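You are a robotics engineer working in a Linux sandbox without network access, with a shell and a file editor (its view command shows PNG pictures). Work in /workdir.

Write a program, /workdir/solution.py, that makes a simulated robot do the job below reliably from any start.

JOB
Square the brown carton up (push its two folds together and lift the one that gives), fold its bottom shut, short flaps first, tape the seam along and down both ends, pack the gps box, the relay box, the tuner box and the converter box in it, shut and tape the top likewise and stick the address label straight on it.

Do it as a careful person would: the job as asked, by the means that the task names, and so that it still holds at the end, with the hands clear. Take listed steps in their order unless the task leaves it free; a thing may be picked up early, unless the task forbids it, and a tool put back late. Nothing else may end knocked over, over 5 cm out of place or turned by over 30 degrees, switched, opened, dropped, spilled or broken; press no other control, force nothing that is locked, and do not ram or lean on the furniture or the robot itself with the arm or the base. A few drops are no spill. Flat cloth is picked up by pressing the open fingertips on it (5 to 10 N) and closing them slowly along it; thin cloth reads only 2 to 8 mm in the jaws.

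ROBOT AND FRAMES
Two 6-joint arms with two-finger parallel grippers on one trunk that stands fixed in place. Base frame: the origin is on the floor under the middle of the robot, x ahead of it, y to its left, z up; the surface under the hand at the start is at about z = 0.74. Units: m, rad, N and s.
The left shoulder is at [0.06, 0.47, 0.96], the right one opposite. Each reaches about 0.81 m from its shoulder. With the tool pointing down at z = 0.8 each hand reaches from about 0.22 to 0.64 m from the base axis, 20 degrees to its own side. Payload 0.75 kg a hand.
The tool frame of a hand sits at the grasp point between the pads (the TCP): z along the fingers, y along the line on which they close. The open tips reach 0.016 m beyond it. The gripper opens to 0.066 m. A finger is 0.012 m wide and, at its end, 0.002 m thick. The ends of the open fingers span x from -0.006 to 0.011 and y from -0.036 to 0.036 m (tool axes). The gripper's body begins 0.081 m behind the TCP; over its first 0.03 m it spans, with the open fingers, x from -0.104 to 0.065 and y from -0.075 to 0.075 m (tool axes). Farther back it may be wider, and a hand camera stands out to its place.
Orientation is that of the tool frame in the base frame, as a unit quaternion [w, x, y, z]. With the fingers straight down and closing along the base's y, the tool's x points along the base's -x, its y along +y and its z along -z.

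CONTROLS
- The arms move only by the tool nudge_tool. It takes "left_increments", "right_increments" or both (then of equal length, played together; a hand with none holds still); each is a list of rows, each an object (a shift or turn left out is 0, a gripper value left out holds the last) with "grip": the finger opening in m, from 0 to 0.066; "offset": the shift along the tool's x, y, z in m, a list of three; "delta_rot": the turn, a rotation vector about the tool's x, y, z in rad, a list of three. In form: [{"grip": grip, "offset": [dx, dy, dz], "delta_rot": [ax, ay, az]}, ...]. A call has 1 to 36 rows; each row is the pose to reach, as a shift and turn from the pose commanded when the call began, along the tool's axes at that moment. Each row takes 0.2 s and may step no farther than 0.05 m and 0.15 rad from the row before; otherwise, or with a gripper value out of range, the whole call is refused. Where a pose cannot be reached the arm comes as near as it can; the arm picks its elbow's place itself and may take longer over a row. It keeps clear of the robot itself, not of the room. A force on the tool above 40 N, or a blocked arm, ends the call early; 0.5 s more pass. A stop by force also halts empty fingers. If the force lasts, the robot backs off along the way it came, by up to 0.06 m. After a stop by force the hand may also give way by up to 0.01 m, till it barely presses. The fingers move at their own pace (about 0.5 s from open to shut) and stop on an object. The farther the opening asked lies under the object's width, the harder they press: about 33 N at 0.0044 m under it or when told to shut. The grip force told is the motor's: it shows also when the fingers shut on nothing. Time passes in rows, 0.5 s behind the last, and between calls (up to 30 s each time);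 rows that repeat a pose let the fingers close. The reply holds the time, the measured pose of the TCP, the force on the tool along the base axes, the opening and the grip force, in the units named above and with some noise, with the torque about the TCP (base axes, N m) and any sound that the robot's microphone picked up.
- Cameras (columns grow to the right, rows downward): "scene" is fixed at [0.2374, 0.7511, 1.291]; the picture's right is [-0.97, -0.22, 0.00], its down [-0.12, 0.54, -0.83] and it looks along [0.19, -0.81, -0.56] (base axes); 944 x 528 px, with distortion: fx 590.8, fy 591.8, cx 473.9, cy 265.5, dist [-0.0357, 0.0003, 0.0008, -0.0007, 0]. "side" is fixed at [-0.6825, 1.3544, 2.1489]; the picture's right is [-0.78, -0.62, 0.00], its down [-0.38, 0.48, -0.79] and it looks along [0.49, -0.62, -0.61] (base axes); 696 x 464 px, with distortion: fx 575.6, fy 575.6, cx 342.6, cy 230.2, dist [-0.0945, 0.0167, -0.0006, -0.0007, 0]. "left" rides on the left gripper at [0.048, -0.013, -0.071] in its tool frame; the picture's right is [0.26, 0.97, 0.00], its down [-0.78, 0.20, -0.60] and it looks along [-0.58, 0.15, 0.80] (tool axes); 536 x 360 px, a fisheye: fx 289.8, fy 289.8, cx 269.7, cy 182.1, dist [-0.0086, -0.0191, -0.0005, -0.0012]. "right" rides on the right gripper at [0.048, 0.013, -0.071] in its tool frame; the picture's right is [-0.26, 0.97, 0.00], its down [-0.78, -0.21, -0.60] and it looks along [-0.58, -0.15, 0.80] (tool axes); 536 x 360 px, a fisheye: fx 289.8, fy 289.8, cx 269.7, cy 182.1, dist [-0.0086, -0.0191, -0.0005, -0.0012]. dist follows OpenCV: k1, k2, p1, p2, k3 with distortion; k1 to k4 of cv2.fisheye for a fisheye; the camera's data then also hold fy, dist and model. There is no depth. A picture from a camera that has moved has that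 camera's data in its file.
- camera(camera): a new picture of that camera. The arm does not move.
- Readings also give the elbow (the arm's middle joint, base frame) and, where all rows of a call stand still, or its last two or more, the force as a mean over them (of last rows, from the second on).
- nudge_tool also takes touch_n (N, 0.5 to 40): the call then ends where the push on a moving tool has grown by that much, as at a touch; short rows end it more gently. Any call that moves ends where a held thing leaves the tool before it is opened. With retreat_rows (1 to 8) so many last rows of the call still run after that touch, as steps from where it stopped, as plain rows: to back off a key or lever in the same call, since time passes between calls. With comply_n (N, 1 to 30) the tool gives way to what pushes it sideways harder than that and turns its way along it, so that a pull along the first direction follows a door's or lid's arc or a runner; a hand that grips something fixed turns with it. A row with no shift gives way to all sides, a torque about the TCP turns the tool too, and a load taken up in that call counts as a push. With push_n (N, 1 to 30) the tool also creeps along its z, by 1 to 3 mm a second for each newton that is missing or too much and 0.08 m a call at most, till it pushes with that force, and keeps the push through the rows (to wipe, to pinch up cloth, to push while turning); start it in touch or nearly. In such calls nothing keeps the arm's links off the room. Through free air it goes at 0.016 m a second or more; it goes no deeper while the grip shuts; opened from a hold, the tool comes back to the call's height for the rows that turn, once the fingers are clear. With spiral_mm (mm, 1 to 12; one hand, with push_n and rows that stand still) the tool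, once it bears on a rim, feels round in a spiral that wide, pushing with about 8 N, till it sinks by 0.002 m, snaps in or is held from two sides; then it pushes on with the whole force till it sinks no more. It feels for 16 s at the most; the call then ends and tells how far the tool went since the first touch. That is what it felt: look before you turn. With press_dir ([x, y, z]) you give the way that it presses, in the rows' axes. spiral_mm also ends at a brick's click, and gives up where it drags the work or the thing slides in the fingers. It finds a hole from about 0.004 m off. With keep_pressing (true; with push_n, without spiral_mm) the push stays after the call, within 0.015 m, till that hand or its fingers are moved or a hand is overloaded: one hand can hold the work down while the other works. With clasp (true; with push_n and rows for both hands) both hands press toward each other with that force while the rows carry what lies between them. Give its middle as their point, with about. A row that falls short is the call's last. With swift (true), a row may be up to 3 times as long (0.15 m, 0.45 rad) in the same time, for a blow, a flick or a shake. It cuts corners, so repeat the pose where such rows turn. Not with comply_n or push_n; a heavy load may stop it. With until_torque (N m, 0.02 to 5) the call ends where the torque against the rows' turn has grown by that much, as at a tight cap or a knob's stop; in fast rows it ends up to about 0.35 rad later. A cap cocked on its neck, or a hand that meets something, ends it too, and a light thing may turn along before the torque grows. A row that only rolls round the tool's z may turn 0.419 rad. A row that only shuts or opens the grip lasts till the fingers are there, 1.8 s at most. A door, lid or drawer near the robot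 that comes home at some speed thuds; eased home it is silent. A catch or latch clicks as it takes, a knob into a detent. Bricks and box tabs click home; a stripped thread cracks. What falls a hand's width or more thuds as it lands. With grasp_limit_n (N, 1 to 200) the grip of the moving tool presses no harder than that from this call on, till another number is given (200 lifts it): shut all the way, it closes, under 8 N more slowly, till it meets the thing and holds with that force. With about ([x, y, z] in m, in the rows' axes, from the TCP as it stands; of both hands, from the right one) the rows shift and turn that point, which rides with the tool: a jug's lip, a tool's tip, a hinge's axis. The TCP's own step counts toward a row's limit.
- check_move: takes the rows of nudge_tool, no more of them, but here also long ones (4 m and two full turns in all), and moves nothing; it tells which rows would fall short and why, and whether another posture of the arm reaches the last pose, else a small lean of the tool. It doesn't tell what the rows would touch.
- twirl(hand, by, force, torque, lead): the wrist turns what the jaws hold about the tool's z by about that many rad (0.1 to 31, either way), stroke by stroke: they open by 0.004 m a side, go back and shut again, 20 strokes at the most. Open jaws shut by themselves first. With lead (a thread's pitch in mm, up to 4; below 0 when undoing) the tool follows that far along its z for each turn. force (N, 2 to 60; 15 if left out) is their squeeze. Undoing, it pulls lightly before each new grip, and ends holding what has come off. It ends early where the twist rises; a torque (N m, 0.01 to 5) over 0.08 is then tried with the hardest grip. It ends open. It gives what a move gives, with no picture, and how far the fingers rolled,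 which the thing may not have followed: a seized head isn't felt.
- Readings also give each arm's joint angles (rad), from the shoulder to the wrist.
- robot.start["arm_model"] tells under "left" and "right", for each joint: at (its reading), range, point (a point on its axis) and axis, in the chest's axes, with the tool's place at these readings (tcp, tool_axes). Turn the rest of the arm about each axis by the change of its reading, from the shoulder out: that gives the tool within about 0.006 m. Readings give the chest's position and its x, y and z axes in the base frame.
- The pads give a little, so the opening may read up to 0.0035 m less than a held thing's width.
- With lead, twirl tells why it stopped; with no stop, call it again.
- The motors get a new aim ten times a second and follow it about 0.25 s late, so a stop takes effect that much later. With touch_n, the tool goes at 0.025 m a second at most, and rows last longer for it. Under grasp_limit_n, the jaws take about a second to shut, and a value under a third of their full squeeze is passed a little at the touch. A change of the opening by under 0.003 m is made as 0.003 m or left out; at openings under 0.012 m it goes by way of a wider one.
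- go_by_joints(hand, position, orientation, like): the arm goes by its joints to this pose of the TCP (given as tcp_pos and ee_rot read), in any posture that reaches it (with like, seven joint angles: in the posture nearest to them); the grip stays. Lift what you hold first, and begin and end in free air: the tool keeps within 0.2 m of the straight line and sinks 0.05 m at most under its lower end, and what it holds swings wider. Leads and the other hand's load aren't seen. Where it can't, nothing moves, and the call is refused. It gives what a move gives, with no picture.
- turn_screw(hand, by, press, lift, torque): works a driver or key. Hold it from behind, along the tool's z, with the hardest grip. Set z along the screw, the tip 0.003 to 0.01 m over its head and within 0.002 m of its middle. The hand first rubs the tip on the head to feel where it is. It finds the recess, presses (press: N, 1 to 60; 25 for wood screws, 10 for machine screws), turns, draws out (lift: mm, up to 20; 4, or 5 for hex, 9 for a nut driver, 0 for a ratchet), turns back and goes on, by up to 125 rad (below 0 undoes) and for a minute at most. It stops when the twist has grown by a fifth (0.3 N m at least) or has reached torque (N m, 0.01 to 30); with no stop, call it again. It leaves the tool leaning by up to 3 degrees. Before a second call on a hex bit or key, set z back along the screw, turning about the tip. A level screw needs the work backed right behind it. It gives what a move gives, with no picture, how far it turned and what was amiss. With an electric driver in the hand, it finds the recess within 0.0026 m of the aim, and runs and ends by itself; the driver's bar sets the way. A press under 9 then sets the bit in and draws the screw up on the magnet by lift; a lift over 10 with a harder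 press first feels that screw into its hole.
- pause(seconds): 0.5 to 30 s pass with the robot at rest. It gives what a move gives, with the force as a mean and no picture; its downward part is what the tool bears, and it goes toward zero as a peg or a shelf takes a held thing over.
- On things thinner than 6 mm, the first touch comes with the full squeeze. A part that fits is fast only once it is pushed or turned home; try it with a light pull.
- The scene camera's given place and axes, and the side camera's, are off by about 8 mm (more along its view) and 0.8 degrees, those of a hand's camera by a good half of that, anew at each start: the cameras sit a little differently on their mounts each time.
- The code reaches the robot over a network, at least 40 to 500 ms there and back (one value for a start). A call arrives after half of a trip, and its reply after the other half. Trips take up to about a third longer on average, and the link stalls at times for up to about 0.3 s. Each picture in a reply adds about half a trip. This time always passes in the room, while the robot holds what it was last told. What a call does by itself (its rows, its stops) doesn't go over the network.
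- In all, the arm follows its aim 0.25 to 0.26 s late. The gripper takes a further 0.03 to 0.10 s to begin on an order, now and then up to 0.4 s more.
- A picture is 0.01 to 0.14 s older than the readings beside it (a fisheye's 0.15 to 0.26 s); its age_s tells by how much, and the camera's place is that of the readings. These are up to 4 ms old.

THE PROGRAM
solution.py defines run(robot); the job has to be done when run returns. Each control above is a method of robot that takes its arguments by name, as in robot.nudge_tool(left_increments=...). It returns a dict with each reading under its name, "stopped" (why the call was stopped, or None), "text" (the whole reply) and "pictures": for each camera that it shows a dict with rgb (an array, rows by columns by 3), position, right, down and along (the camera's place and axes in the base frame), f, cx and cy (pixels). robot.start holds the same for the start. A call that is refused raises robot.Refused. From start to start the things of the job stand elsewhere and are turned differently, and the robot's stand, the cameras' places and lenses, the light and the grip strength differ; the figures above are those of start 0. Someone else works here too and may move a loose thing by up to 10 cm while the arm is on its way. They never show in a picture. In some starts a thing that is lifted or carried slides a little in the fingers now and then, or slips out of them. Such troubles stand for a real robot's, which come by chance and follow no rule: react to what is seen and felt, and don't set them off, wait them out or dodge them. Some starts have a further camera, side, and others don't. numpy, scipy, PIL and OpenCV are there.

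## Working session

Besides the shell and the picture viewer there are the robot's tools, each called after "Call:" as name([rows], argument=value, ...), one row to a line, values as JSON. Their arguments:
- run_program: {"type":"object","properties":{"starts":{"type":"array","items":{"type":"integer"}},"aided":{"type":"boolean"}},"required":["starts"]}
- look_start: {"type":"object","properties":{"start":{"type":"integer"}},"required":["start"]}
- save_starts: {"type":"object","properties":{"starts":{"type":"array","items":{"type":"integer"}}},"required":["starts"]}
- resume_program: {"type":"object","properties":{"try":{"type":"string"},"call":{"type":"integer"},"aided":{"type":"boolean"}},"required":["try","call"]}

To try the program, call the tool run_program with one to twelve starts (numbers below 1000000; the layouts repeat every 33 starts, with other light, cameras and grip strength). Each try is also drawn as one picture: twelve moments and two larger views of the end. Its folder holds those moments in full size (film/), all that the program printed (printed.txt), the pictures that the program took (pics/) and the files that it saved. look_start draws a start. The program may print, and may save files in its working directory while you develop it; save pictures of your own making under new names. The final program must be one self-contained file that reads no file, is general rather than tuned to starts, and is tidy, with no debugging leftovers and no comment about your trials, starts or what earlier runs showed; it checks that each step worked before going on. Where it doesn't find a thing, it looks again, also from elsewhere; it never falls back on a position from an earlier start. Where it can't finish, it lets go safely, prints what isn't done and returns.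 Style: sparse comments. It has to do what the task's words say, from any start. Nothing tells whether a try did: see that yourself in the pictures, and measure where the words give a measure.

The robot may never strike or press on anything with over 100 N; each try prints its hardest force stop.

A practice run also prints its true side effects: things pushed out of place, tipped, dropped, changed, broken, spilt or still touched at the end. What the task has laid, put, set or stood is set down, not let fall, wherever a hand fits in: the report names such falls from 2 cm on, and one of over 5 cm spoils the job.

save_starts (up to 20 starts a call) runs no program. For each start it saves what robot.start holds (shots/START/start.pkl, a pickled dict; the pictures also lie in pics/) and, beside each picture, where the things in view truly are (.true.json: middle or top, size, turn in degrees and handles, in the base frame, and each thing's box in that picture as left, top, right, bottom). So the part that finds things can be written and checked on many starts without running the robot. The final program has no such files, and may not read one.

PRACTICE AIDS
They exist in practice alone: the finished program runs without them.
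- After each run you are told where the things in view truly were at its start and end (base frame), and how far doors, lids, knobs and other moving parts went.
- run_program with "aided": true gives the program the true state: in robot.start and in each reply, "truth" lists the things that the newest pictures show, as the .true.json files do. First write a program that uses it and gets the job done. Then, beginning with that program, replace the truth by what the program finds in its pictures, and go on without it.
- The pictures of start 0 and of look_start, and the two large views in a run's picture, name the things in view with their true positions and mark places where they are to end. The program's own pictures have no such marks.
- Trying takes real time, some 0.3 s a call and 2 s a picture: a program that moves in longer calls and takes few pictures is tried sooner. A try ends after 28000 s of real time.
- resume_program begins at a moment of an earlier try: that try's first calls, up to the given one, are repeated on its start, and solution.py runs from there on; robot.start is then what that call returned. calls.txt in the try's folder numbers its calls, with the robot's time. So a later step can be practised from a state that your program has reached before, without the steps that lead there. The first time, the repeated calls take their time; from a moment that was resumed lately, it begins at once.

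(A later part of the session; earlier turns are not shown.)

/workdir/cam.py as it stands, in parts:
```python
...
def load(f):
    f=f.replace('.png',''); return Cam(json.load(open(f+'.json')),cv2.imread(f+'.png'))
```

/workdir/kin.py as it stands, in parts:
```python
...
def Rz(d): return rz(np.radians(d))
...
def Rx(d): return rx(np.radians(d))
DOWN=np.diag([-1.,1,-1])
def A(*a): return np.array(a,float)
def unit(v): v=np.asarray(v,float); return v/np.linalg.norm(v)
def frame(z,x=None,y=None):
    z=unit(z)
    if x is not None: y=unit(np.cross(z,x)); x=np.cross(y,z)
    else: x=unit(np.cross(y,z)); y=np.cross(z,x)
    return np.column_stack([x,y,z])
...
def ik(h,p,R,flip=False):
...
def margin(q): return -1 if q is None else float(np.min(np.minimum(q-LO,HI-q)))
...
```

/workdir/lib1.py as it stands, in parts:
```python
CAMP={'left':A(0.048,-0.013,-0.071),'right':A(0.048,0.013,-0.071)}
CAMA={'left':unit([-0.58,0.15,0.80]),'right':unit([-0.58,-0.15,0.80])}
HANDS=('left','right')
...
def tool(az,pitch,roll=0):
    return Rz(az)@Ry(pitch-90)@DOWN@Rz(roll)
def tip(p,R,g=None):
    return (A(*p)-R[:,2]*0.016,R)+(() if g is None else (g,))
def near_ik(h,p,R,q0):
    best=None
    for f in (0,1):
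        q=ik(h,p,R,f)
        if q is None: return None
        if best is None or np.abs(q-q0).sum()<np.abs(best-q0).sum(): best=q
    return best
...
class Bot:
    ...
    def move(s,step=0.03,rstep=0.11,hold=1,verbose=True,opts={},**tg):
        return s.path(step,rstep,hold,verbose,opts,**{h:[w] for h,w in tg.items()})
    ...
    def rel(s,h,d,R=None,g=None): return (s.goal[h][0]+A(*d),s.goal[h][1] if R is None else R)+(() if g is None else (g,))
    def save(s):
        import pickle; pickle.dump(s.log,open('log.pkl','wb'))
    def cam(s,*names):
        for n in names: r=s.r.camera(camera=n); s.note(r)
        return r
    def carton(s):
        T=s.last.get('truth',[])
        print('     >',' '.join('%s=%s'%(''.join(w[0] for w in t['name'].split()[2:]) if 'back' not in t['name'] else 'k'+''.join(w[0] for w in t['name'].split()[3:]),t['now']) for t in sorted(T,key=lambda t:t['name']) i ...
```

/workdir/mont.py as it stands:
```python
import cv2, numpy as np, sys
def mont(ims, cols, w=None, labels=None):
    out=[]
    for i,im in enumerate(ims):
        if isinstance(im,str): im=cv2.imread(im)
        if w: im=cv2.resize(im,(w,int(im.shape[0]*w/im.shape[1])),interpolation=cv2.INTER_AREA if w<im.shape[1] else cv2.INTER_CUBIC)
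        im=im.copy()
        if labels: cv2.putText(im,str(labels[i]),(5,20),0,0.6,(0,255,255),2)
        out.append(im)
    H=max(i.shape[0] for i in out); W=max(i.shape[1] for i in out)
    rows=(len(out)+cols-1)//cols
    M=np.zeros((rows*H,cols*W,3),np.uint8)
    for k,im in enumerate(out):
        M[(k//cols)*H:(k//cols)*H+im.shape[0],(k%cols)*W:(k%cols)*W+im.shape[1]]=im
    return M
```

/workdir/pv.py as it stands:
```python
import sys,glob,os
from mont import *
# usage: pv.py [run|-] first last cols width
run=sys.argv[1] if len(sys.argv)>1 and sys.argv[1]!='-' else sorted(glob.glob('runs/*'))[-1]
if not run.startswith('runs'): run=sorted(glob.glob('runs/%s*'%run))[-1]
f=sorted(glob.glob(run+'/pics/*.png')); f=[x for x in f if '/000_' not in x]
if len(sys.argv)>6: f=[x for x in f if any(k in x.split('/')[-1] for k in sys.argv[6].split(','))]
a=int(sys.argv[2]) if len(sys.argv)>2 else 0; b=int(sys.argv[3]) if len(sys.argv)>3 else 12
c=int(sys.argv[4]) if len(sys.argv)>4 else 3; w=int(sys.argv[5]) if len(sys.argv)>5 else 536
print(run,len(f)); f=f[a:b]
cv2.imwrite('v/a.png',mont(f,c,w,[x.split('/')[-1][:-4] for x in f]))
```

View /workdir/v/a.png

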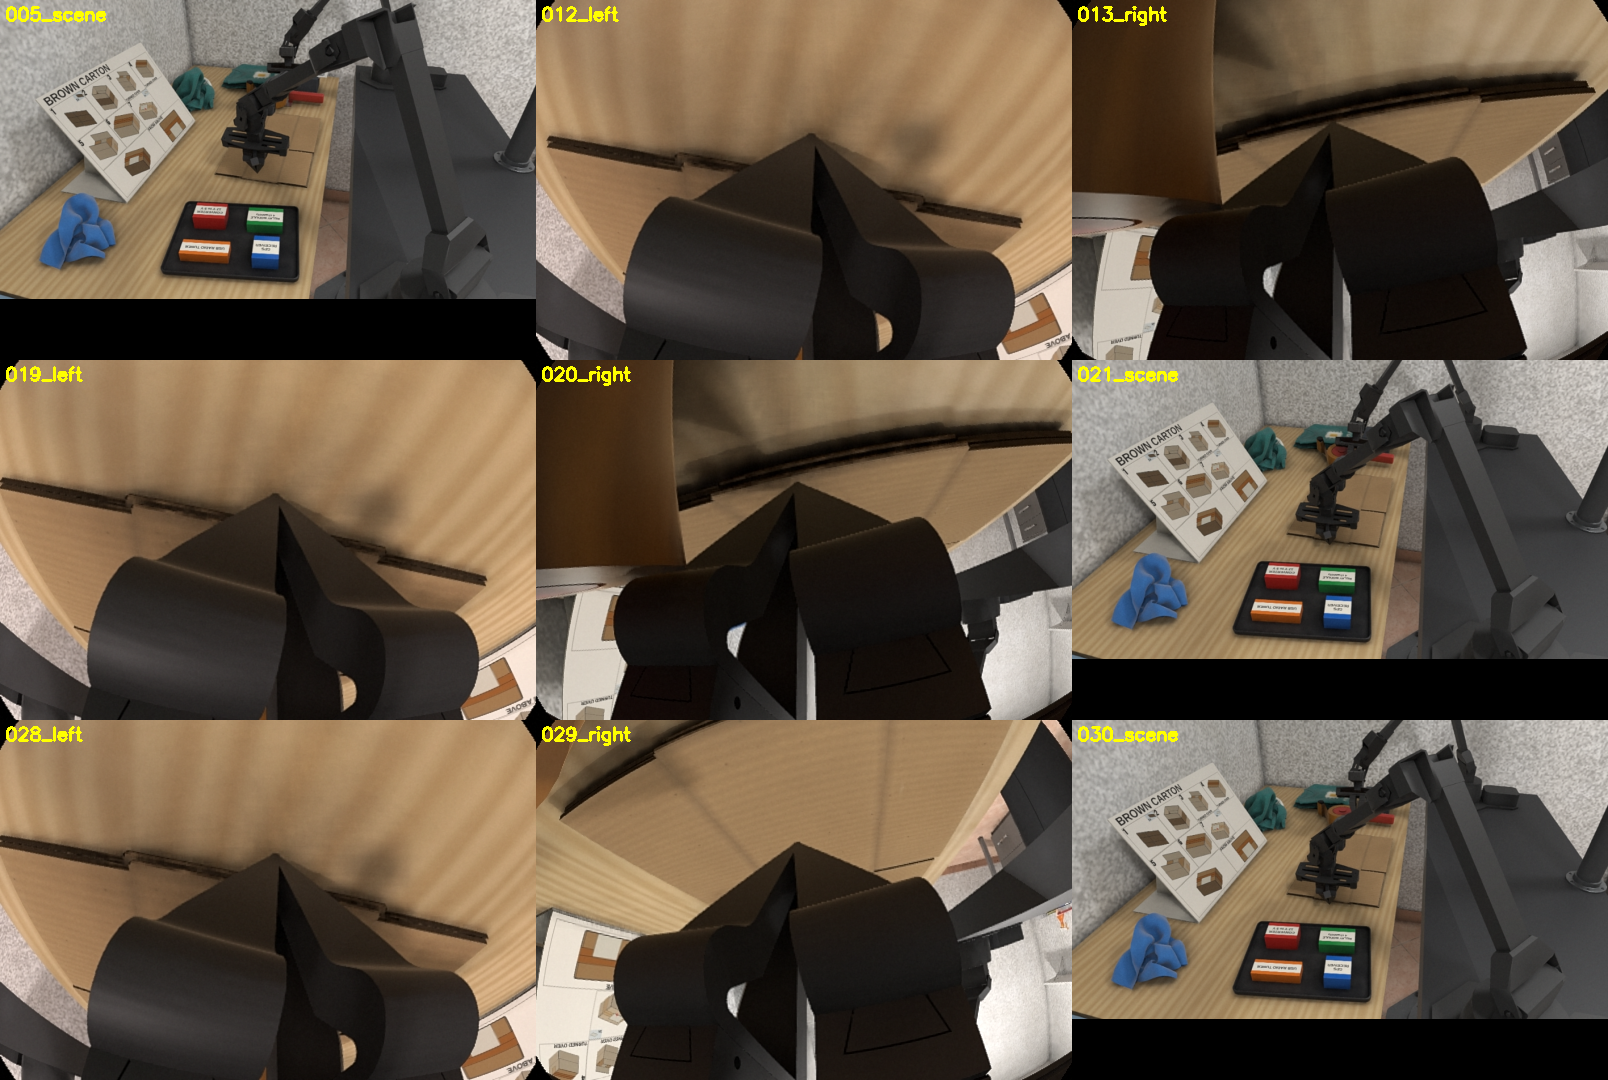

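```bash
cd /workdir; cat > e1.py <<'E'
def run(robot):
    b=Bot(robot)
    c=A(*b.truth['brown carton']['centre']); x=c[0]; yl=c[1]+0.11; yr=c[1]-0.26
    RL=tool(-90,72); RR=tool(90,72)
    b.move(left=tip((x,yl+0.03,0.80),RL,0),right=tip((x,yr-0.015,0.80),RR,0),verbose=False)
    b.move(step=0.01,left=tip((x,yl+0.012,0.744),RL),right=tip((x,yr-0.012,0.745),RR))
    for i in range(3):
        b.move(step=0.003,left=b.rel('left',(0,-0.005,0)),right=b.rel('right',(0,0.005,0))); b.carton()
    for i in range(6):
        b.move(step=0.004,right=b.rel('right',(0,0.001*i,0.012))); b.carton()
    b.cam('left','right','scene')
    for i in range(5):
        b.move(step=0.004,right=b.rel('right',(0,0.01,0.01))); b.carton()
    b.cam('left','right','scene')
    b.save()
E
./mk e1.py
```

```text
(no output)
```

Call:
run_program(starts=[0], aided=true)

```text
start 0: the program ran to its end; ended at 33 s after 24 calls; force stops 0; side effects: pc carton right is still touched; pc carton back is still touched; pc carton left is still touched; picture: runs/017_start0/film.png
truly, at the start (base frame, m): brown carton middle [0.408, -0.013, 0.742], turned -90.0 degrees; gps box middle [0.335, 0.333, 0.76], turned -81.0 degrees; brown carton inside top [0.363, -0.013, 0.818], turned -90.0 degrees; relay box middle [0.357, 0.245, 0.757], turned -81.0 degrees; tuner box middle [0.456, 0.355, 0.756], turned -81.0 degrees; converter box middle [0.477, 0.264, 0.762], turned -81.0 degrees; address label middle [0.342, -0.528, 0.815], turned -90.0 degrees; black order tray middle [0.409, 0.299, 0.747], turned -81.0 degrees; brown carton front bottom flap middle [0.319, -0.013, 0.742], turned to 0.0 degrees (shut 90.0, open 0.0); brown carton left wall middle [0.408, 0.022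, 0.748], turned to 2.0 degrees (shut 90.0, open 0.0); brown carton left bottom flap middle [0.323, 0.022, 0.748], turned to 0.0 degrees (shut 90.0, open 0.0); brown carton back bottom flap middle [0.319, -0.163, 0.751], turned to 0.0 degrees (shut 90.0, open 0.0); brown carton left top flap middle [0.493, 0.022, 0.748], turned to 0.0 degrees (shut 90.0, open 0.0); brown carton back wall middle [0.408, -0.163, 0.751], turned to 178.0 degrees (shut 90.0, open 0.0); brown carton front top flap middle [0.497, -0.013, 0.742], turned to 0.0 degrees (shut 90.0, open 0.0); brown carton back top flap middle [0.497, -0.163, 0.751], turned to 0.0 degrees (shut 90.0, open 0.0)
truly, at the end (base frame, m): brown carton middle [0.409, -0.013, 0.744], turned -90.0 degrees; gps box middle [0.335, 0.333, 0.76], turned -81.0 degrees; brown carton inside top [0.364, -0.011, 0.82], turned -90.0 degrees; relay box middle [0.357, 0.245, 0.757], turned -81.0 degrees; tuner box middle [0.456, 0.355, 0.756], turned -81.0 degrees; converter box middle [0.477, 0.264, 0.762], turned -81.0 degrees; address label middle [0.342, -0.528, 0.815], turned -90.0 degrees; brown carton left wall middle [0.409, 0.054, 0.805], turned to 52.6 degrees (shut 90.0, open 0.0); brown carton right wall middle [0.407, -0.169, 0.807], turned to 52.6 degrees (shut 90.0, open 0.0); brown carton left top flap middle [0.494, 0.054, 0.806], turned to 0.0 degrees (shut 90.0, open 0.0); brown carton left bottom flap middle [0.324, 0.055, 0.805], turned to 0.0 degrees (shut 90.0, open 0.0); brown carton back wall middle [0.408, -0.102, 0.868], turned to 127.4 degrees (shut 90.0, open 0.0); brown carton right top flap middle [0.492, -0.169, 0.807], turned to -0.0 degrees (shut 90.0, open 0.0); brown carton right bottom flap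 middle [0.322, -0.168, 0.806], turned to -0.0 degrees (shut 90.0, open 0.0); brown carton back top flap middle [0.496, -0.102, 0.868], turned to 0.0 degrees (shut 90.0, open 0.0); brown carton front top flap middle [0.497, -0.014, 0.744], turned to -0.0 degrees (shut 90.0, open 0.0)
truly, parts that move: brown carton front bottom flap turns from 90 (shut) to 0 (open) degrees: 0 at the start, 0 to 0 on the way, -0 at the end; brown carton left wall turns from 90 (shut) to 0 (open) degrees: 2 at the start, 2 to 52.6 on the way, 52.6 at the end; brown carton left bottom flap turns from 90 (shut) to 0 (open) degrees: 0 at the start, 0 to 0 on the way, 0 at the end; brown carton back bottom flap turns from 90 (shut) to 0 (open) degrees: 0 at the start, 0 to 0 on the way, 0 at the end; brown carton left top flap turns from 90 (shut) to 0 (open) degrees: 0 at the start, 0 to 0 on the way, 0 at the end; brown carton back wall turns from 90 (shut) to 0 (open) degrees: 178 at the start, 127.4 to 178 on the way, 127.4 at the end; brown carton front top flap turns from 90 (shut) to 0 (open) degrees: 0 at the start, 0 to 0 on the way, -0 at the end; brown carton back top flap turns from 90 (shut) to 0 (open) degrees: 0 at the start, 0 to 0 on the way, 0 at the end
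   > kw=178.0 lw=2.0 [([0.408, -0.013, 0.742], -90.0, 0)]
  l t 10.6 p [0.4122 0.1067 0.76  ] err [4.2 2.8 0.8] rerr [0.1 0.  0.1] F [-2.9, 3.9, 1.5] w 0.0
  r t 10.6 p [ 0.4109 -0.2806  0.7603] err [ 2.9 -0.7  0.1] rerr [ 0.1 -0.1 -0.3] F [-3.8, -2.6, 2.3] w 0.0
     > kw=178.0 lw=2.0 [([0.408, -0.011, 0.742], -90.0, 0)]
  l t 11.9 p [0.4143 0.1057 0.7599] err [6.3 6.8 0.7] rerr [ 0.3 -0.1  0.6] F [-3.3, 6.8, 5.0] w 0.0
  r t 11.9 p [ 0.412 -0.281  0.76 ] err [ 4.  -6.1 -0.2] rerr [-0.1 -0.  -0.7] F [-2.2, -4.7, 1.8] w 0.0
     > kw=178.0 lw=2.0 [([0.408, -0.012, 0.742], -90.0, 0)]
  r t 13.4 p [ 0.4124 -0.2804  0.7694] err [ 4.4 -5.5 -2.8] rerr [-0.2  0.  -0.6] F [1.4, -2.9, -3.2] w 0.0
     > kw=178.0 lw=2.0 [([0.408, -0.012, 0.744], -90.0, 1)]
  r t 15.2 p [ 0.4114 -0.2796  0.781 ] err [ 3.4 -5.7 -3.2] rerr [-0.2  0.2 -0.5] F [-0.7, -3.9, -3.9] w 0.0
     > kw=178.0 lw=2.0 [([0.408, -0.012, 0.748], -90.0, 3)]
  r t 16.9 p [ 0.4122 -0.2784  0.7933] err [ 4.2 -6.5 -2.9] rerr [-0.3  0.1 -0.6] F [-0.3, -2.6, -3.3] w 0.0
     > kw=178.0 lw=2.0 [([0.408, -0.012, 0.751], -90.0, 5)]
  r t 18.6 p [ 0.4117 -0.2767  0.8053] err [ 3.7 -7.8 -2.9] rerr [-0.4  0.2 -0.6] F [0.4, -2.9, -2.9] w 0.0
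     > kw=178.0 lw=2.0 [([0.408, -0.012, 0.755], -90.0, 7)]
  r t 20.4 p [ 0.4124 -0.2744  0.8185] err [ 4.4 -9.5 -1.7] rerr [-0.4  0.1 -0.8] F [-1.1, -5.0, -3.6] w 0.0
     > kw=178.0 lw=2.0 [([0.408, -0.011, 0.759], -90.0, 9)]
  r t 22.2 p [ 0.4146 -0.2718  0.8296] err [  6.6 -11.9  -2.6] rerr [-0.5 -0.1 -1.2] F [-0.7, -6.7, -1.9] w 0.0
     > kw=178.0 lw=2.0 [([0.408, -0.011, 0.762], -90.0, 11)]
  r t 24.9 p [ 0.4187 -0.2686  0.8406] err [ 10.7 -18.7  -1.6] rerr [-0.8 -0.1 -2. ] F [1.2, -9.7, -1.7] w 0.0
     > kw=178.0 lw=2.0 rw=2.0 [([0.408, -0.01, 0.765], -90.0, 12)]
  r t 26.6 p [ 0.4209 -0.2653  0.8499] err [ 12.9 -25.4  -2.3] rerr [-1.2 -0.1 -2.6] F [-0.2, -10.4, -0.2] w 0.0
     > kw=178.0 lw=2.0 rw=2.0 [([0.409, -0.009, 0.768], -90.0, 14)]
  r t 28.4 p [ 0.4249 -0.2601  0.8605] err [ 16.9 -30.2  -1.7] rerr [-1.3 -0.4 -3.1] F [-0.1, -13.4, 0.7] w 0.0
     > kw=171.2 lw=8.8 rw=8.8 [([0.412, -0.009, 0.766], -89.0, 13)]
  r t 30.1 p [ 0.4127 -0.2275  0.8708] err [ 4.7 -7.6 -1.4] rerr [-0.6 -0.1 -0.7] F [-0.3, -3.8, -2.6] w 0.0
     > kw=132.2 lw=47.8 rw=47.8 [([0.409, -0.013, 0.743], -90.0, 1)]
  r t 31.8 p [ 0.4114 -0.2177  0.8799] err [ 3.4 -7.8 -2.3] rerr [-0.6  0.1 -0.6] F [0.5, -3.1, -1.9] w 0.0
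     > kw=127.6 lw=52.4 rw=52.4 [([0.409, -0.013, 0.744], -90.0, 1)]
```

```bash
cd /workdir; head -22 $(ls -d runs/* | tail -1)/printed.txt; python3 pv.py - 0 12 3 536
```

```text
  l t 7.9 p [0.4105 0.1135 0.7599] err [ 2.5 -0.4  0.7] rerr [-0.2 -0.1  0. ] F [-4.4, 4.4, 4.9] w 0.0
  r t 7.9 p [ 0.4072 -0.2906  0.7594] err [-0.8 -0.7 -0.8] rerr [-0.4  0.1 -0.1] F [-1.5, -0.5, 1.7] w 0.0
  l t 9.2 p [0.4116 0.1102 0.7599] err [3.6 1.3 0.7] rerr [-0.2 -0.1  0.3] F [-3.5, 4.3, 3.5] w 0.0
  r t 9.2 p [ 0.4108 -0.2845  0.7603] err [2.8 0.4 0.1] rerr [ 0.1 -0.3 -0.1] F [-2.7, -1.3, 1.4] w 0.0
     > kw=178.0 lw=2.0 [([0.408, -0.013, 0.742], -90.0, 0)]
  l t 10.6 p [0.4122 0.1067 0.76  ] err [4.2 2.8 0.8] rerr [0.1 0.  0.1] F [-2.9, 3.9, 1.5] w 0.0
  r t 10.6 p [ 0.4109 -0.2806  0.7603] err [ 2.9 -0.7  0.1] rerr [ 0.1 -0.1 -0.3] F [-3.8, -2.6, 2.3] w 0.0
     > kw=178.0 lw=2.0 [([0.408, -0.011, 0.742], -90.0, 0)]
  l t 11.9 p [0.4143 0.1057 0.7599] err [6.3 6.8 0.7] rerr [ 0.3 -0.1  0.6] F [-3.3, 6.8, 5.0] w 0.0
  r t 11.9 p [ 0.412 -0.281  0.76 ] err [ 4.  -6.1 -0.2] rerr [-0.1 -0.  -0.7] F [-2.2, -4.7, 1.8] w 0.0
     > kw=178.0 lw=2.0 [([0.408, -0.012, 0.742], -90.0, 0)]
  r t 13.4 p [ 0.4124 -0.2804  0.7694] err [ 4.4 -5.5 -2.8] rerr [-0.2  0.  -0.6] F [1.4, -2.9, -3.2] w 0.0
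     > kw=178.0 lw=2.0 [([0.408, -0.012, 0.744], -90.0, 1)]
  r t 15.2 p [ 0.4114 -0.2796  0.781 ] err [ 3.4 -5.7 -3.2] rerr [-0.2  0.2 -0.5] F [-0.7, -3.9, -3.9] w 0.0
     > kw=178.0 lw=2.0 [([0.408, -0.012, 0.748], -90.0, 3)]
  r t 16.9 p [ 0.4122 -0.2784  0.7933] err [ 4.2 -6.5 -2.9] rerr [-0.3  0.1 -0.6] F [-0.3, -2.6, -3.3] w 0.0
     > kw=178.0 lw=2.0 [([0.408, -0.012, 0.751], -90.0, 5)]
  r t 18.6 p [ 0.4117 -0.2767  0.8053] err [ 3.7 -7.8 -2.9] rerr [-0.4  0.2 -0.6] F [0.4, -2.9, -2.9] w 0.0
     > kw=178.0 lw=2.0 [([0.408, -0.012, 0.755], -90.0, 7)]
  r t 20.4 p [ 0.4124 -0.2744  0.8185] err [ 4.4 -9.5 -1.7] rerr [-0.4  0.1 -0.8] F [-1.1, -5.0, -3.6] w 0.0
     > kw=178.0 lw=2.0 [([0.408, -0.011, 0.759], -90.0, 9)]
  r t 22.2 p [ 0.4146 -0.2718  0.8296] err [  6.6 -11.9  -2.6] rerr [-0.5 -0.1 -1.2] F [-0.7, -6.7, -1.9] w 0.0
runs/017_start0 6
```

View /workdir/v/a.png

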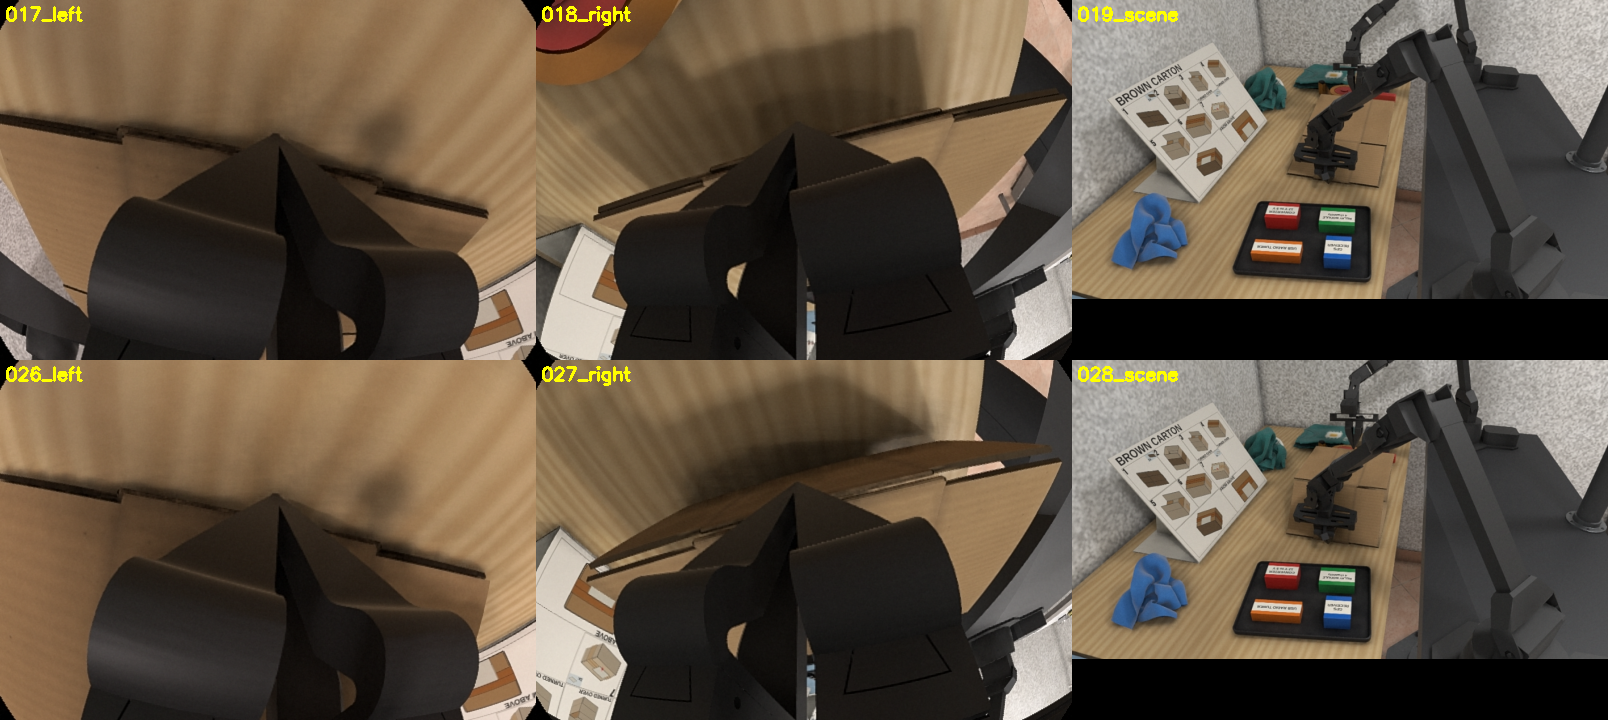

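```bash
cd /workdir; cat runs/017_start0/calls.txt | tail -8
```

```text
17 24.9 s nudge_tool
18 26.6 s nudge_tool
19 28.4 s nudge_tool
20 30.1 s nudge_tool
21 31.8 s nudge_tool
22 32.0 s camera
23 32.4 s camera
24 32.7 s camera
```

```bash
cd /workdir; cat >> lib1.py <<'E'
def resume(robot,run):
    import pickle,glob
    b=Bot(robot,sync=False); L=pickle.load(open(glob.glob('/workdir/runs/%s_*/log.pkl'%run)[0],'rb'))
    t=robot.start.get('t',robot.start.get('taken'))
    if not isinstance(t,float): print(list(robot.start),t)
    b.log=[e for e in L if e[0]['t']<=t+1e-6]; e=b.log[-1]
    b.cmd,b.goal,b.slip=e[1:4]; b.cmd=dict(b.cmd); b.goal=dict(b.goal); b.slip=dict(b.slip)
    for h in HANDS: b.q[h]=near_ik(h,*b.goal[h],b.q[h])
    return b
E
cat > e1.py <<'E'
def run(robot):
    b=resume(robot,'017')
    b.cam('scene')
    pl=b.goal['left'][0]+b.goal['left'][1][:,2]*0.016
    b.move(left=tip(pl+A(0,0.003,0.003),tool(-90,42))); b.carton()
    B=A(0.408,-0.123,0.7435)
    for a in (65,80,90):
        p=B+A(0,-0.15*np.cos(np.radians(a))-0.003,0.15*np.sin(np.radians(a))-0.008)
        b.move(step=0.01,right=tip(p,tool(90,55))); b.carton()
    b.cam('scene','right','left')
    b.move(step=0.01,right=b.rel('right',(0,-0.05,0))); b.carton()
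    robot.pause(seconds=3); b.last=b.cam('scene') | b.last; print([(t['name'],t.get('now')) for t in b.truth.values() if 'wall' in t['name']])
    b.save()
E
./mk e1.py
```

```text
(no output)
```

Call:
resume_program(try="runs/017_start0", call=21, aided=true)

```text
start 0: the program ran to its end; ended at 46 s after 11 calls; force stops 0; side effects: pc carton back is still touched; pc carton left is still touched; picture: runs/018_start0/film.png
truly, at the start (base frame, m): brown carton middle [0.408, -0.013, 0.742], turned -90.0 degrees; gps box middle [0.335, 0.333, 0.76], turned -81.0 degrees; brown carton inside top [0.363, -0.013, 0.818], turned -90.0 degrees; relay box middle [0.357, 0.245, 0.757], turned -81.0 degrees; tuner box middle [0.456, 0.355, 0.756], turned -81.0 degrees; converter box middle [0.477, 0.264, 0.762], turned -81.0 degrees; address label middle [0.342, -0.528, 0.815], turned -90.0 degrees; black order tray middle [0.409, 0.299, 0.747], turned -81.0 degrees; brown carton front bottom flap middle [0.319, -0.013, 0.742], turned to 0.0 degrees (shut 90.0, open 0.0); brown carton left wall middle [0.408, 0.022, 0.748], turned to 2.0 degrees (shut 90.0, open 0.0); brown carton left bottom flap middle [0.323, 0.022, 0.748], turned to 0.0 degrees (shut 90.0, open 0.0); brown carton back bottom flap middle [0.319, -0.163, 0.751], turned to 0.0 degrees (shut 90.0, open 0.0); brown carton left top flap middle [0.493, 0.022, 0.748], turned to 0.0 degrees (shut 90.0, open 0.0); brown carton back wall middle [0.408, -0.163, 0.751], turned to 178.0 degrees (shut 90.0, open 0.0); brown carton front top flap middle [0.497, -0.013, 0.742], turned to 0.0 degrees (shut 90.0, open 0.0); brown carton back top flap middle [0.497, -0.163, 0.751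], turned to 0.0 degrees (shut 90.0, open 0.0)
truly, at the end (base frame, m): brown carton middle [0.406, -0.013, 0.745], turned -90.0 degrees; gps box middle [0.335, 0.333, 0.76], turned -81.0 degrees; brown carton inside top [0.362, -0.015, 0.821], turned -90.0 degrees; relay box middle [0.357, 0.245, 0.757], turned -81.0 degrees; tuner box middle [0.456, 0.355, 0.756], turned -81.0 degrees; converter box middle [0.477, 0.264, 0.762], turned -81.0 degrees; address label middle [0.342, -0.528, 0.815], turned -90.0 degrees; brown carton left wall middle [0.406, 0.068, 0.819], turned to 67.3 degrees (shut 90.0, open 0.0); brown carton right wall middle [0.407, -0.155, 0.811], turned to 67.3 degrees (shut 90.0, open 0.0); brown carton left top flap middle [0.491, 0.069, 0.819], turned to 0.0 degrees (shut 90.0, open 0.0); brown carton back wall middle [0.406, -0.074, 0.885], turned to 112.7 degrees (shut 90.0, open 0.0); brown carton left bottom flap middle [0.321, 0.068, 0.819], turned to 0.0 degrees (shut 90.0, open 0.0); brown carton right top flap middle [0.491, -0.155, 0.811], turned to -0.0 degrees (shut 90.0, open 0.0); brown carton right bottom flap middle [0.322, -0.155, 0.811], turned to -0.0 degrees (shut 90.0, open 0.0); brown carton back top flap middle [0.495, -0.074, 0.885], turned to 0.0 degrees (shut 90.0, open 0.0); brown carton back bottom flap middle [0.318, -0.074, 0.885], turned to 0.0 degrees (shut 90.0, open 0.0)
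truly, parts that move: brown carton front bottom flap turns from 90 (shut) to 0 (open) degrees: 0 at the start, 0 to 0 on the way, -0 at the end; brown carton left wall turns from 90 (shut) to 0 (open) degrees: 2 at the start, 2 to 90.5 on the way, 67.3 at the end; brown carton left bottom flap turns from 90 (shut) to 0 (open) degrees: 0 at the start, 0 to 0 on the way, 0 at the end; brown carton back bottom flap turns from 90 (shut) to 0 (open) degrees: 0 at the start, 0 to 0 on the way, 0 at the end; brown carton left top flap turns from 90 (shut) to 0 (open) degrees: 0 at the start, 0 to 0 on the way, 0 at the end; brown carton back wall turns from 90 (shut) to 0 (open) degrees: 178 at the start, 89.5 to 178 on the way, 112.7 at the end; brown carton front top flap turns from 90 (shut) to 0 (open) degrees: 0 at the start, 0 to 0 on the way, -0 at the end; brown carton back top flap turns from 90 (shut) to 0 (open) degrees: 0 at the start, 0 to 0 on the way, 0 at the end
  l t 34.1 p [0.4174 0.1155 0.7596] err [9.4 6.6 1.9] rerr [ 0.1 -0.6  1.1] F [0.6, 4.0, 6.3] w 0.0
     > kw=125.8 lw=54.2 rw=54.2 [([0.406, -0.012, 0.746], -90.0, 2)]
  r t 35.6 p [ 0.412  -0.2029  0.8851] err [ 4.  -4.3  0.5] rerr [-0.4 -0.3 -0.3] F [1.5, -2.0, 1.7] w 0.0
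     > kw=115.7 lw=64.3 rw=64.3 [([0.408, -0.013, 0.745], -89.0, 1)]
  r t 37.4 p [ 0.4145 -0.1657  0.8985] err [ 6.5 -4.5  2.2] rerr [-0.  -0.4 -0.7] F [-2.9, -4.3, 3.4] w 0.0
     > kw=100.5 lw=79.5 rw=79.5 [([0.408, -0.013, 0.745], -89.0, 2)]
  r t 38.9 p [ 0.4146 -0.1376  0.9026] err [ 6.6 -2.4  4. ] rerr [ 0.2 -0.6 -0.7] F [-3.0, -4.4, 4.3] w 0.0
     > kw=89.6 lw=90.4 rw=90.4 [([0.408, -0.013, 0.745], -89.0, 2)]
  r t 41.8 p [ 0.4098 -0.1878  0.8962] err [ 1.8 -2.6 -2.4] rerr [-0.2  0.2 -0.2] F [4.6, 1.3, -0.8] w 0.0
     > kw=112.1 lw=67.9 rw=67.9 [([0.406, -0.013, 0.745], -90.0, 1)]
[('brown carton left wall', 67.3), ('brown carton back wall', 112.7), ('brown carton right wall', 67.3)]
```

```bash
cd /workdir; for r in 003 004 005 006; do echo $r; ls runs/${r}_start0/pics/*.png | wc -l; done; python3 pv.py 005 0 12 3 600 right
```

```text
003
16
004
19
005
16
006
12
runs/005_start0 7
```

View /workdir/v/a.png

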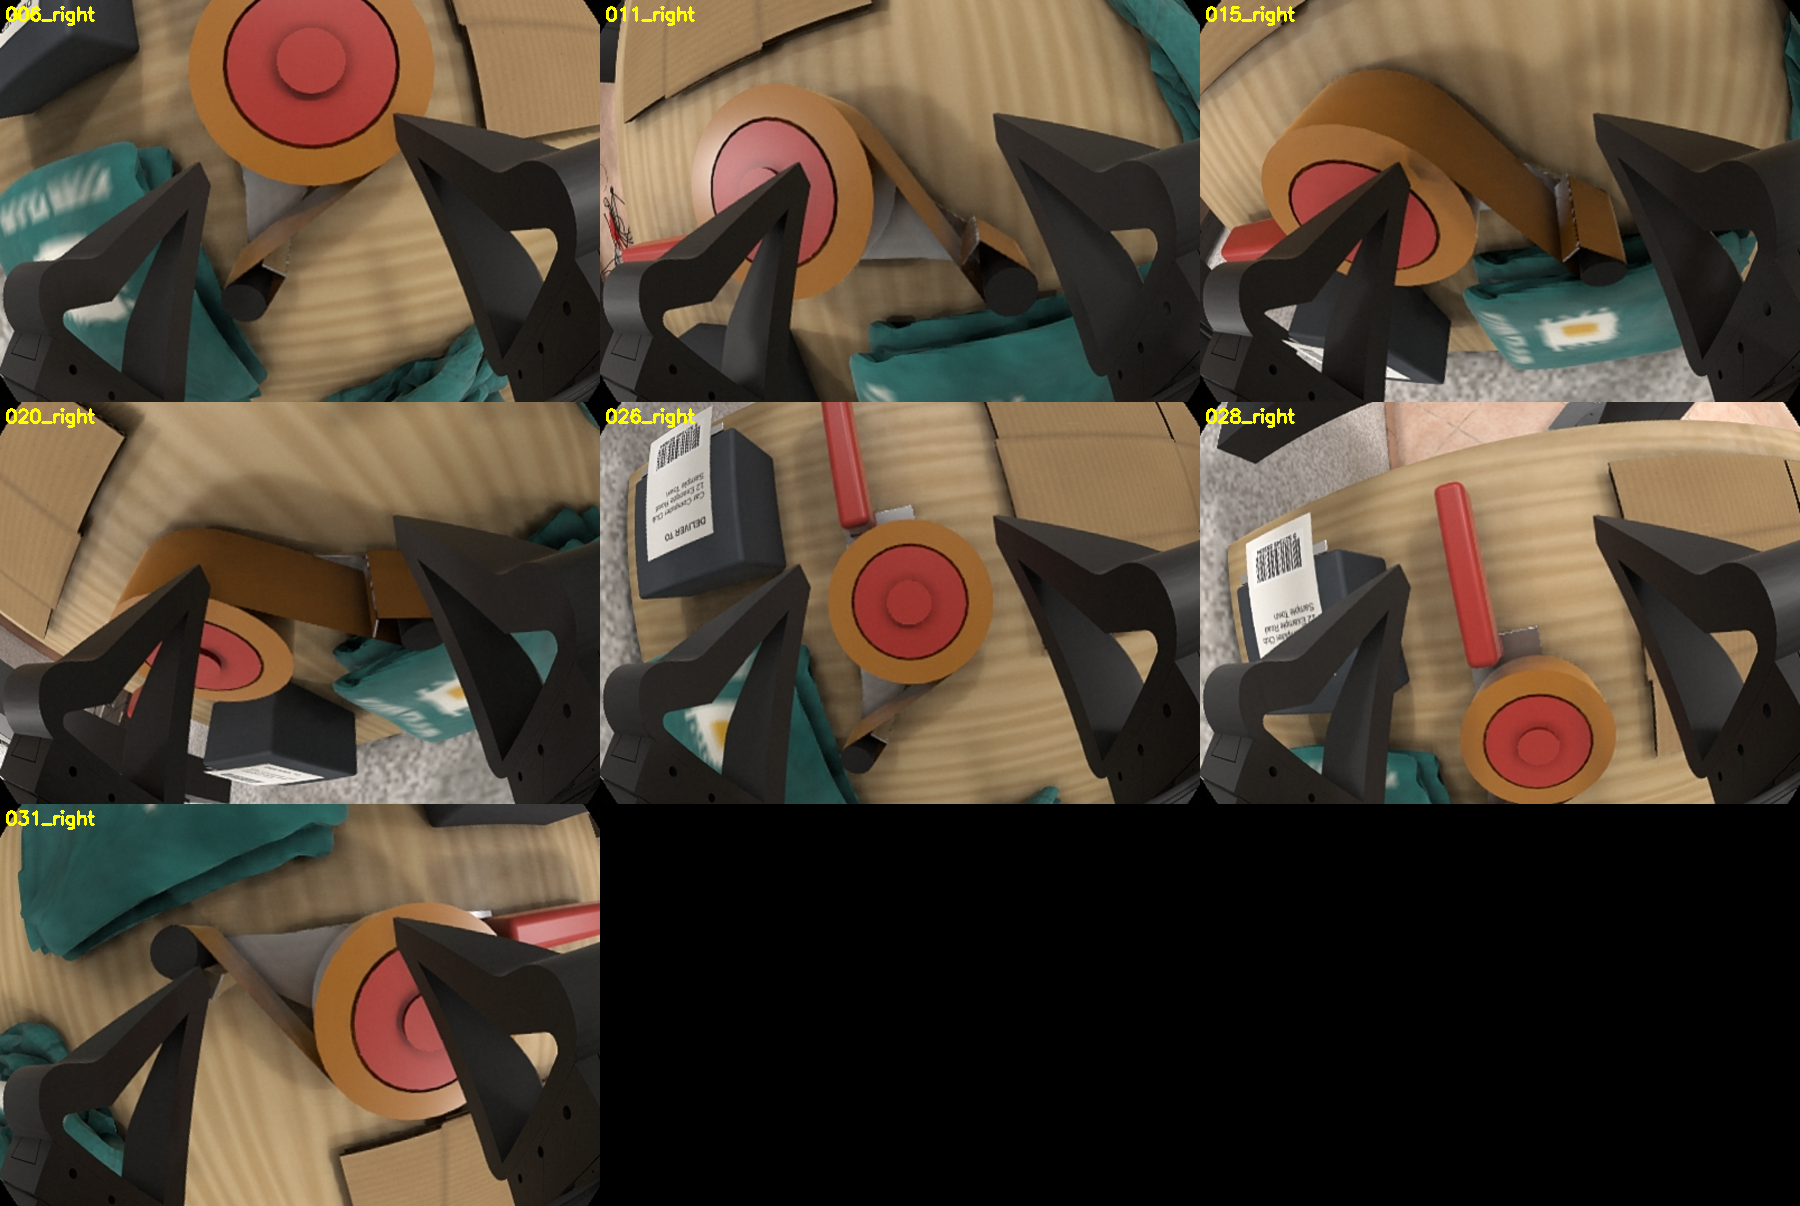

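```bash
cd /workdir; cat >> lib1.py <<'E'
def gun(b):
    for t in b.last.get('truth',[]):
        if 'tape' in t['name']: print('     >',{k:v for k,v in t.items() if k!='box'})
def lookat(h,target,frm,up=(0,0,1)):
    a=unit(A(*target)-A(*frm)); best=None
    for roll in range(0,360,15):
        M=frame(a,y=np.cross(a,up))@Rz(roll)@frame(CAMA[h],y=A(0,1,0)).T
        p=A(*frm)-M@CAMP[h]; q=ik(h,p,M)
        if margin(q)>0.05:
            c=abs(q[3])+abs(q[5])*0.5+abs(q[4]-0.8)
            if best is None or c<best[0]: best=(c,p,M)
    return best[1:]
E
cat > e2.py <<'E'
def run(robot):
    b=Bot(robot)
    b.move(right=(A(0.385,-0.395,0.86),DOWN,0.06),left=(A(0.45,0.02,0.93),tool(-90,45),0.066))
    b.cam('right'); b.move(step=0.015,right=(A(0.385,-0.395,0.764),DOWN)); b.cam('right'); gun(b)
    b.move(right=b.rel('right',(0,0,0),g=0),hold=4); print(b.last['right_gripper_force']); gun(b)
    for i in range(3):
        b.move(step=0.008,right=b.rel('right',(0,0,0.02)),hold=3); gun(b); print(b.last['right_wrist_torque'])
    b.cam('right','left','scene')
    b.move(right=(A(0.385,-0.30,0.95),Rx(90)@DOWN),hold=3); gun(b); print(b.last['right_wrist_torque'])
    b.cam('right','left','scene')
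    b.save()
E
./mk e2.py
```

```text
(no output)
```

Call:
run_program(starts=[0], aided=true)

```text
start 0: the program ran to its end; ended at 23 s after 17 calls; force stops 0; side effects: pc gun is still touched; picture: runs/019_start0/film.png
truly, at the start (base frame, m): brown carton middle [0.408, -0.013, 0.742], turned -90.0 degrees; gps box middle [0.335, 0.333, 0.76], turned -81.0 degrees; brown carton inside top [0.363, -0.013, 0.818], turned -90.0 degrees; relay box middle [0.357, 0.245, 0.757], turned -81.0 degrees; tuner box middle [0.456, 0.355, 0.756], turned -81.0 degrees; converter box middle [0.477, 0.264, 0.762], turned -81.0 degrees; address label middle [0.342, -0.528, 0.815], turned -90.0 degrees; black order tray middle [0.409, 0.299, 0.747], turned -81.0 degrees; brown carton front bottom flap middle [0.319, -0.013, 0.742], turned to 0.0 degrees (shut 90.0, open 0.0); brown carton left wall middle [0.408, 0.022, 0.748], turned to 2.0 degrees (shut 90.0, open 0.0); brown carton left bottom flap middle [0.323, 0.022, 0.748], turned to 0.0 degrees (shut 90.0, open 0.0); brown carton back bottom flap middle [0.319, -0.163, 0.751], turned to 0.0 degrees (shut 90.0, open 0.0); brown carton left top flap middle [0.493, 0.022, 0.748], turned to 0.0 degrees (shut 90.0, open 0.0); brown carton back wall middle [0.408, -0.163, 0.751], turned to 178.0 degrees (shut 90.0, open 0.0); brown carton front top flap middle [0.497, -0.013, 0.742], turned to 0.0 degrees (shut 90.0, open 0.0); brown carton back top flap middle [0.497, -0.163, 0.751], turned to 0.0 degrees (shut 90.0, open 0.0)
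truly, at the end (base frame, m): brown carton middle [0.408, -0.013, 0.742], turned -90.0 degrees; gps box middle [0.335, 0.333, 0.76], turned -81.0 degrees; brown carton inside top [0.363, -0.013, 0.818], turned -90.0 degrees; relay box middle [0.357, 0.245, 0.757], turned -81.0 degrees; tuner box middle [0.456, 0.355, 0.756], turned -81.0 degrees; converter box middle [0.477, 0.264, 0.762], turned -81.0 degrees; address label middle [0.342, -0.528, 0.815], turned -90.0 degrees; red tape gun middle [0.448, -0.289, 0.978], turned 23.0 degrees; brown carton left wall middle [0.408, 0.022, 0.748], turned to 2.0 degrees (shut 90.0, open 0.0); brown carton left top flap middle [0.493, 0.022, 0.748], turned to 0.0 degrees (shut 90.0, open 0.0); brown carton front top flap middle [0.497, -0.013, 0.742], turned to 0.0 degrees (shut 90.0, open 0.0); brown carton left bottom flap middle [0.323, 0.022, 0.748], turned to 0.0 degrees (shut 90.0, open 0.0); brown carton front bottom flap middle [0.319, -0.013, 0.742], turned to 0.0 degrees (shut 90.0, open 0.0); brown carton right wall middle [0.408, -0.198, 0.744], turned to 2.0 degrees (shut 90.0, open 0.0); brown carton right bottom flap middle [0.323, -0.198, 0.744], turned to -0.0 degrees (shut 90.0, open 0.0); brown carton back wall middle [0.408, -0.163, 0.751], turned to 178.0 degrees (shut 90.0, open 0.0)
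truly, parts that move: brown carton front bottom flap turns from 90 (shut) to 0 (open) degrees: 0 at the start, 0 to 0 on the way, 0 at the end; brown carton left wall turns from 90 (shut) to 0 (open) degrees: 2 at the start, 2 to 2 on the way, 2 at the end; brown carton left bottom flap turns from 90 (shut) to 0 (open) degrees: 0 at the start, 0 to 0 on the way, 0 at the end; brown carton back bottom flap turns from 90 (shut) to 0 (open) degrees: 0 at the start, 0 to 0 on the way, 0 at the end; brown carton left top flap turns from 90 (shut) to 0 (open) degrees: 0 at the start, 0 to 0 on the way, 0 at the end; brown carton back wall turns from 90 (shut) to 0 (open) degrees: 178 at the start, 178 to 178 on the way, 178 at the end; brown carton front top flap turns from 90 (shut) to 0 (open) degrees: 0 at the start, 0 to 0 on the way, 0 at the end; brown carton back top flap turns from 90 (shut) to 0 (open) degrees: 0 at the start, 0 to 0 on the way, 0 at the end
  r t 5.9 p [ 0.3856 -0.3943  0.862 ] err [0.6 0.7 2. ] rerr [-0.2 -0.2  0.1] F [0.2, 0.3, 2.4] w 0.0601
  l t 5.9 p [0.4488 0.02   0.9282] err [-1.2  0.  -1.8] rerr [ 0.4 -0.1 -0.5] F [-3.6, 3.1, 0.5] w 0.0659
  r t 8.6 p [ 0.3877 -0.3956  0.7649] err [ 2.7 -0.6  0.9] rerr [-0.2 -0.2  0.2] F [-0.4, 0.4, 1.0] w 0.0601
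     > {'name': 'red tape gun', 'centre': [0.438, -0.378, 0.769], 'size': [0.307, 0.125, 0.058], 'yaw': 0.0, 'tilt': 0, 'foot_top_z': [0.74, 0.798], 'handles': [[0.344, -0.395, 0.769]]}
  r t 11.1 p [ 0.3881 -0.3956  0.7647] err [ 3.1 -0.6  0.7] rerr [-0.1 -0.5  0.2] F [0.4, 0.2, 4.5] w 0.0218
32.7
     > {'name': 'red tape gun', 'centre': [0.437, -0.379, 0.769], 'size': [0.307, 0.125, 0.058], 'yaw': 1.0, 'tilt': 0, 'foot_top_z': [0.74, 0.798], 'handles': [[0.344, -0.398, 0.769]]}
  r t 13.0 p [ 0.3829 -0.3965  0.7811] err [-2.1 -1.5 -2.9] rerr [-0.5  1.   0.3] F [1.6, -0.5, -7.4] w 0.0218
     > {'name': 'red tape gun', 'centre': [0.433, -0.38, 0.781], 'size': [0.307, 0.125, 0.058], 'yaw': 1.0, 'tilt': 5, 'foot_top_z': [0.739, 0.823], 'handles': [[0.34, -0.399, 0.789]]}
[-0.07, 0.11, -0.01]
  r t 14.9 p [ 0.3844 -0.396   0.8006] err [-0.6 -1.  -3.4] rerr [-0.3  0.7  0.3] F [-0.1, -0.5, -6.3] w 0.0218
     > {'name': 'red tape gun', 'centre': [0.435, -0.38, 0.795], 'size': [0.307, 0.125, 0.058], 'yaw': 1.0, 'tilt': 10, 'foot_top_z': [0.739, 0.851], 'handles': [[0.344, -0.398, 0.812]]}
[-0.08, 0.15, -0.01]
  r t 16.9 p [ 0.3839 -0.396   0.8214] err [-1.1 -1.  -2.6] rerr [-0.5  0.8  0.2] F [0.4, 0.1, -7.3] w 0.0218
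     > {'name': 'red tape gun', 'centre': [0.435, -0.38, 0.81], 'size': [0.307, 0.125, 0.058], 'yaw': 1.0, 'tilt': 17, 'foot_top_z': [0.738, 0.881], 'handles': [[0.345, -0.398, 0.836]]}
[-0.07, 0.16, 0.03]
  r t 22.2 p [ 0.3848 -0.3005  0.9462] err [-0.2 -0.5 -3.8] rerr [-0.6  2.3  0.2] F [0.0, -0.2, -2.8] w 0.0218
     > {'name': 'red tape gun', 'centre': [0.448, -0.289, 0.978], 'size': [0.307, 0.125, 0.058], 'yaw': 23.0, 'tilt': 92, 'foot_top_z': [0.911, 1.045], 'handles': [[0.362, -0.324, 0.959]]}
[-0.18, 0.32, -0.05]
```

```bash
cd /workdir; python3 pv.py - 0 12 3 600
```

```text
runs/019_start0 8
```

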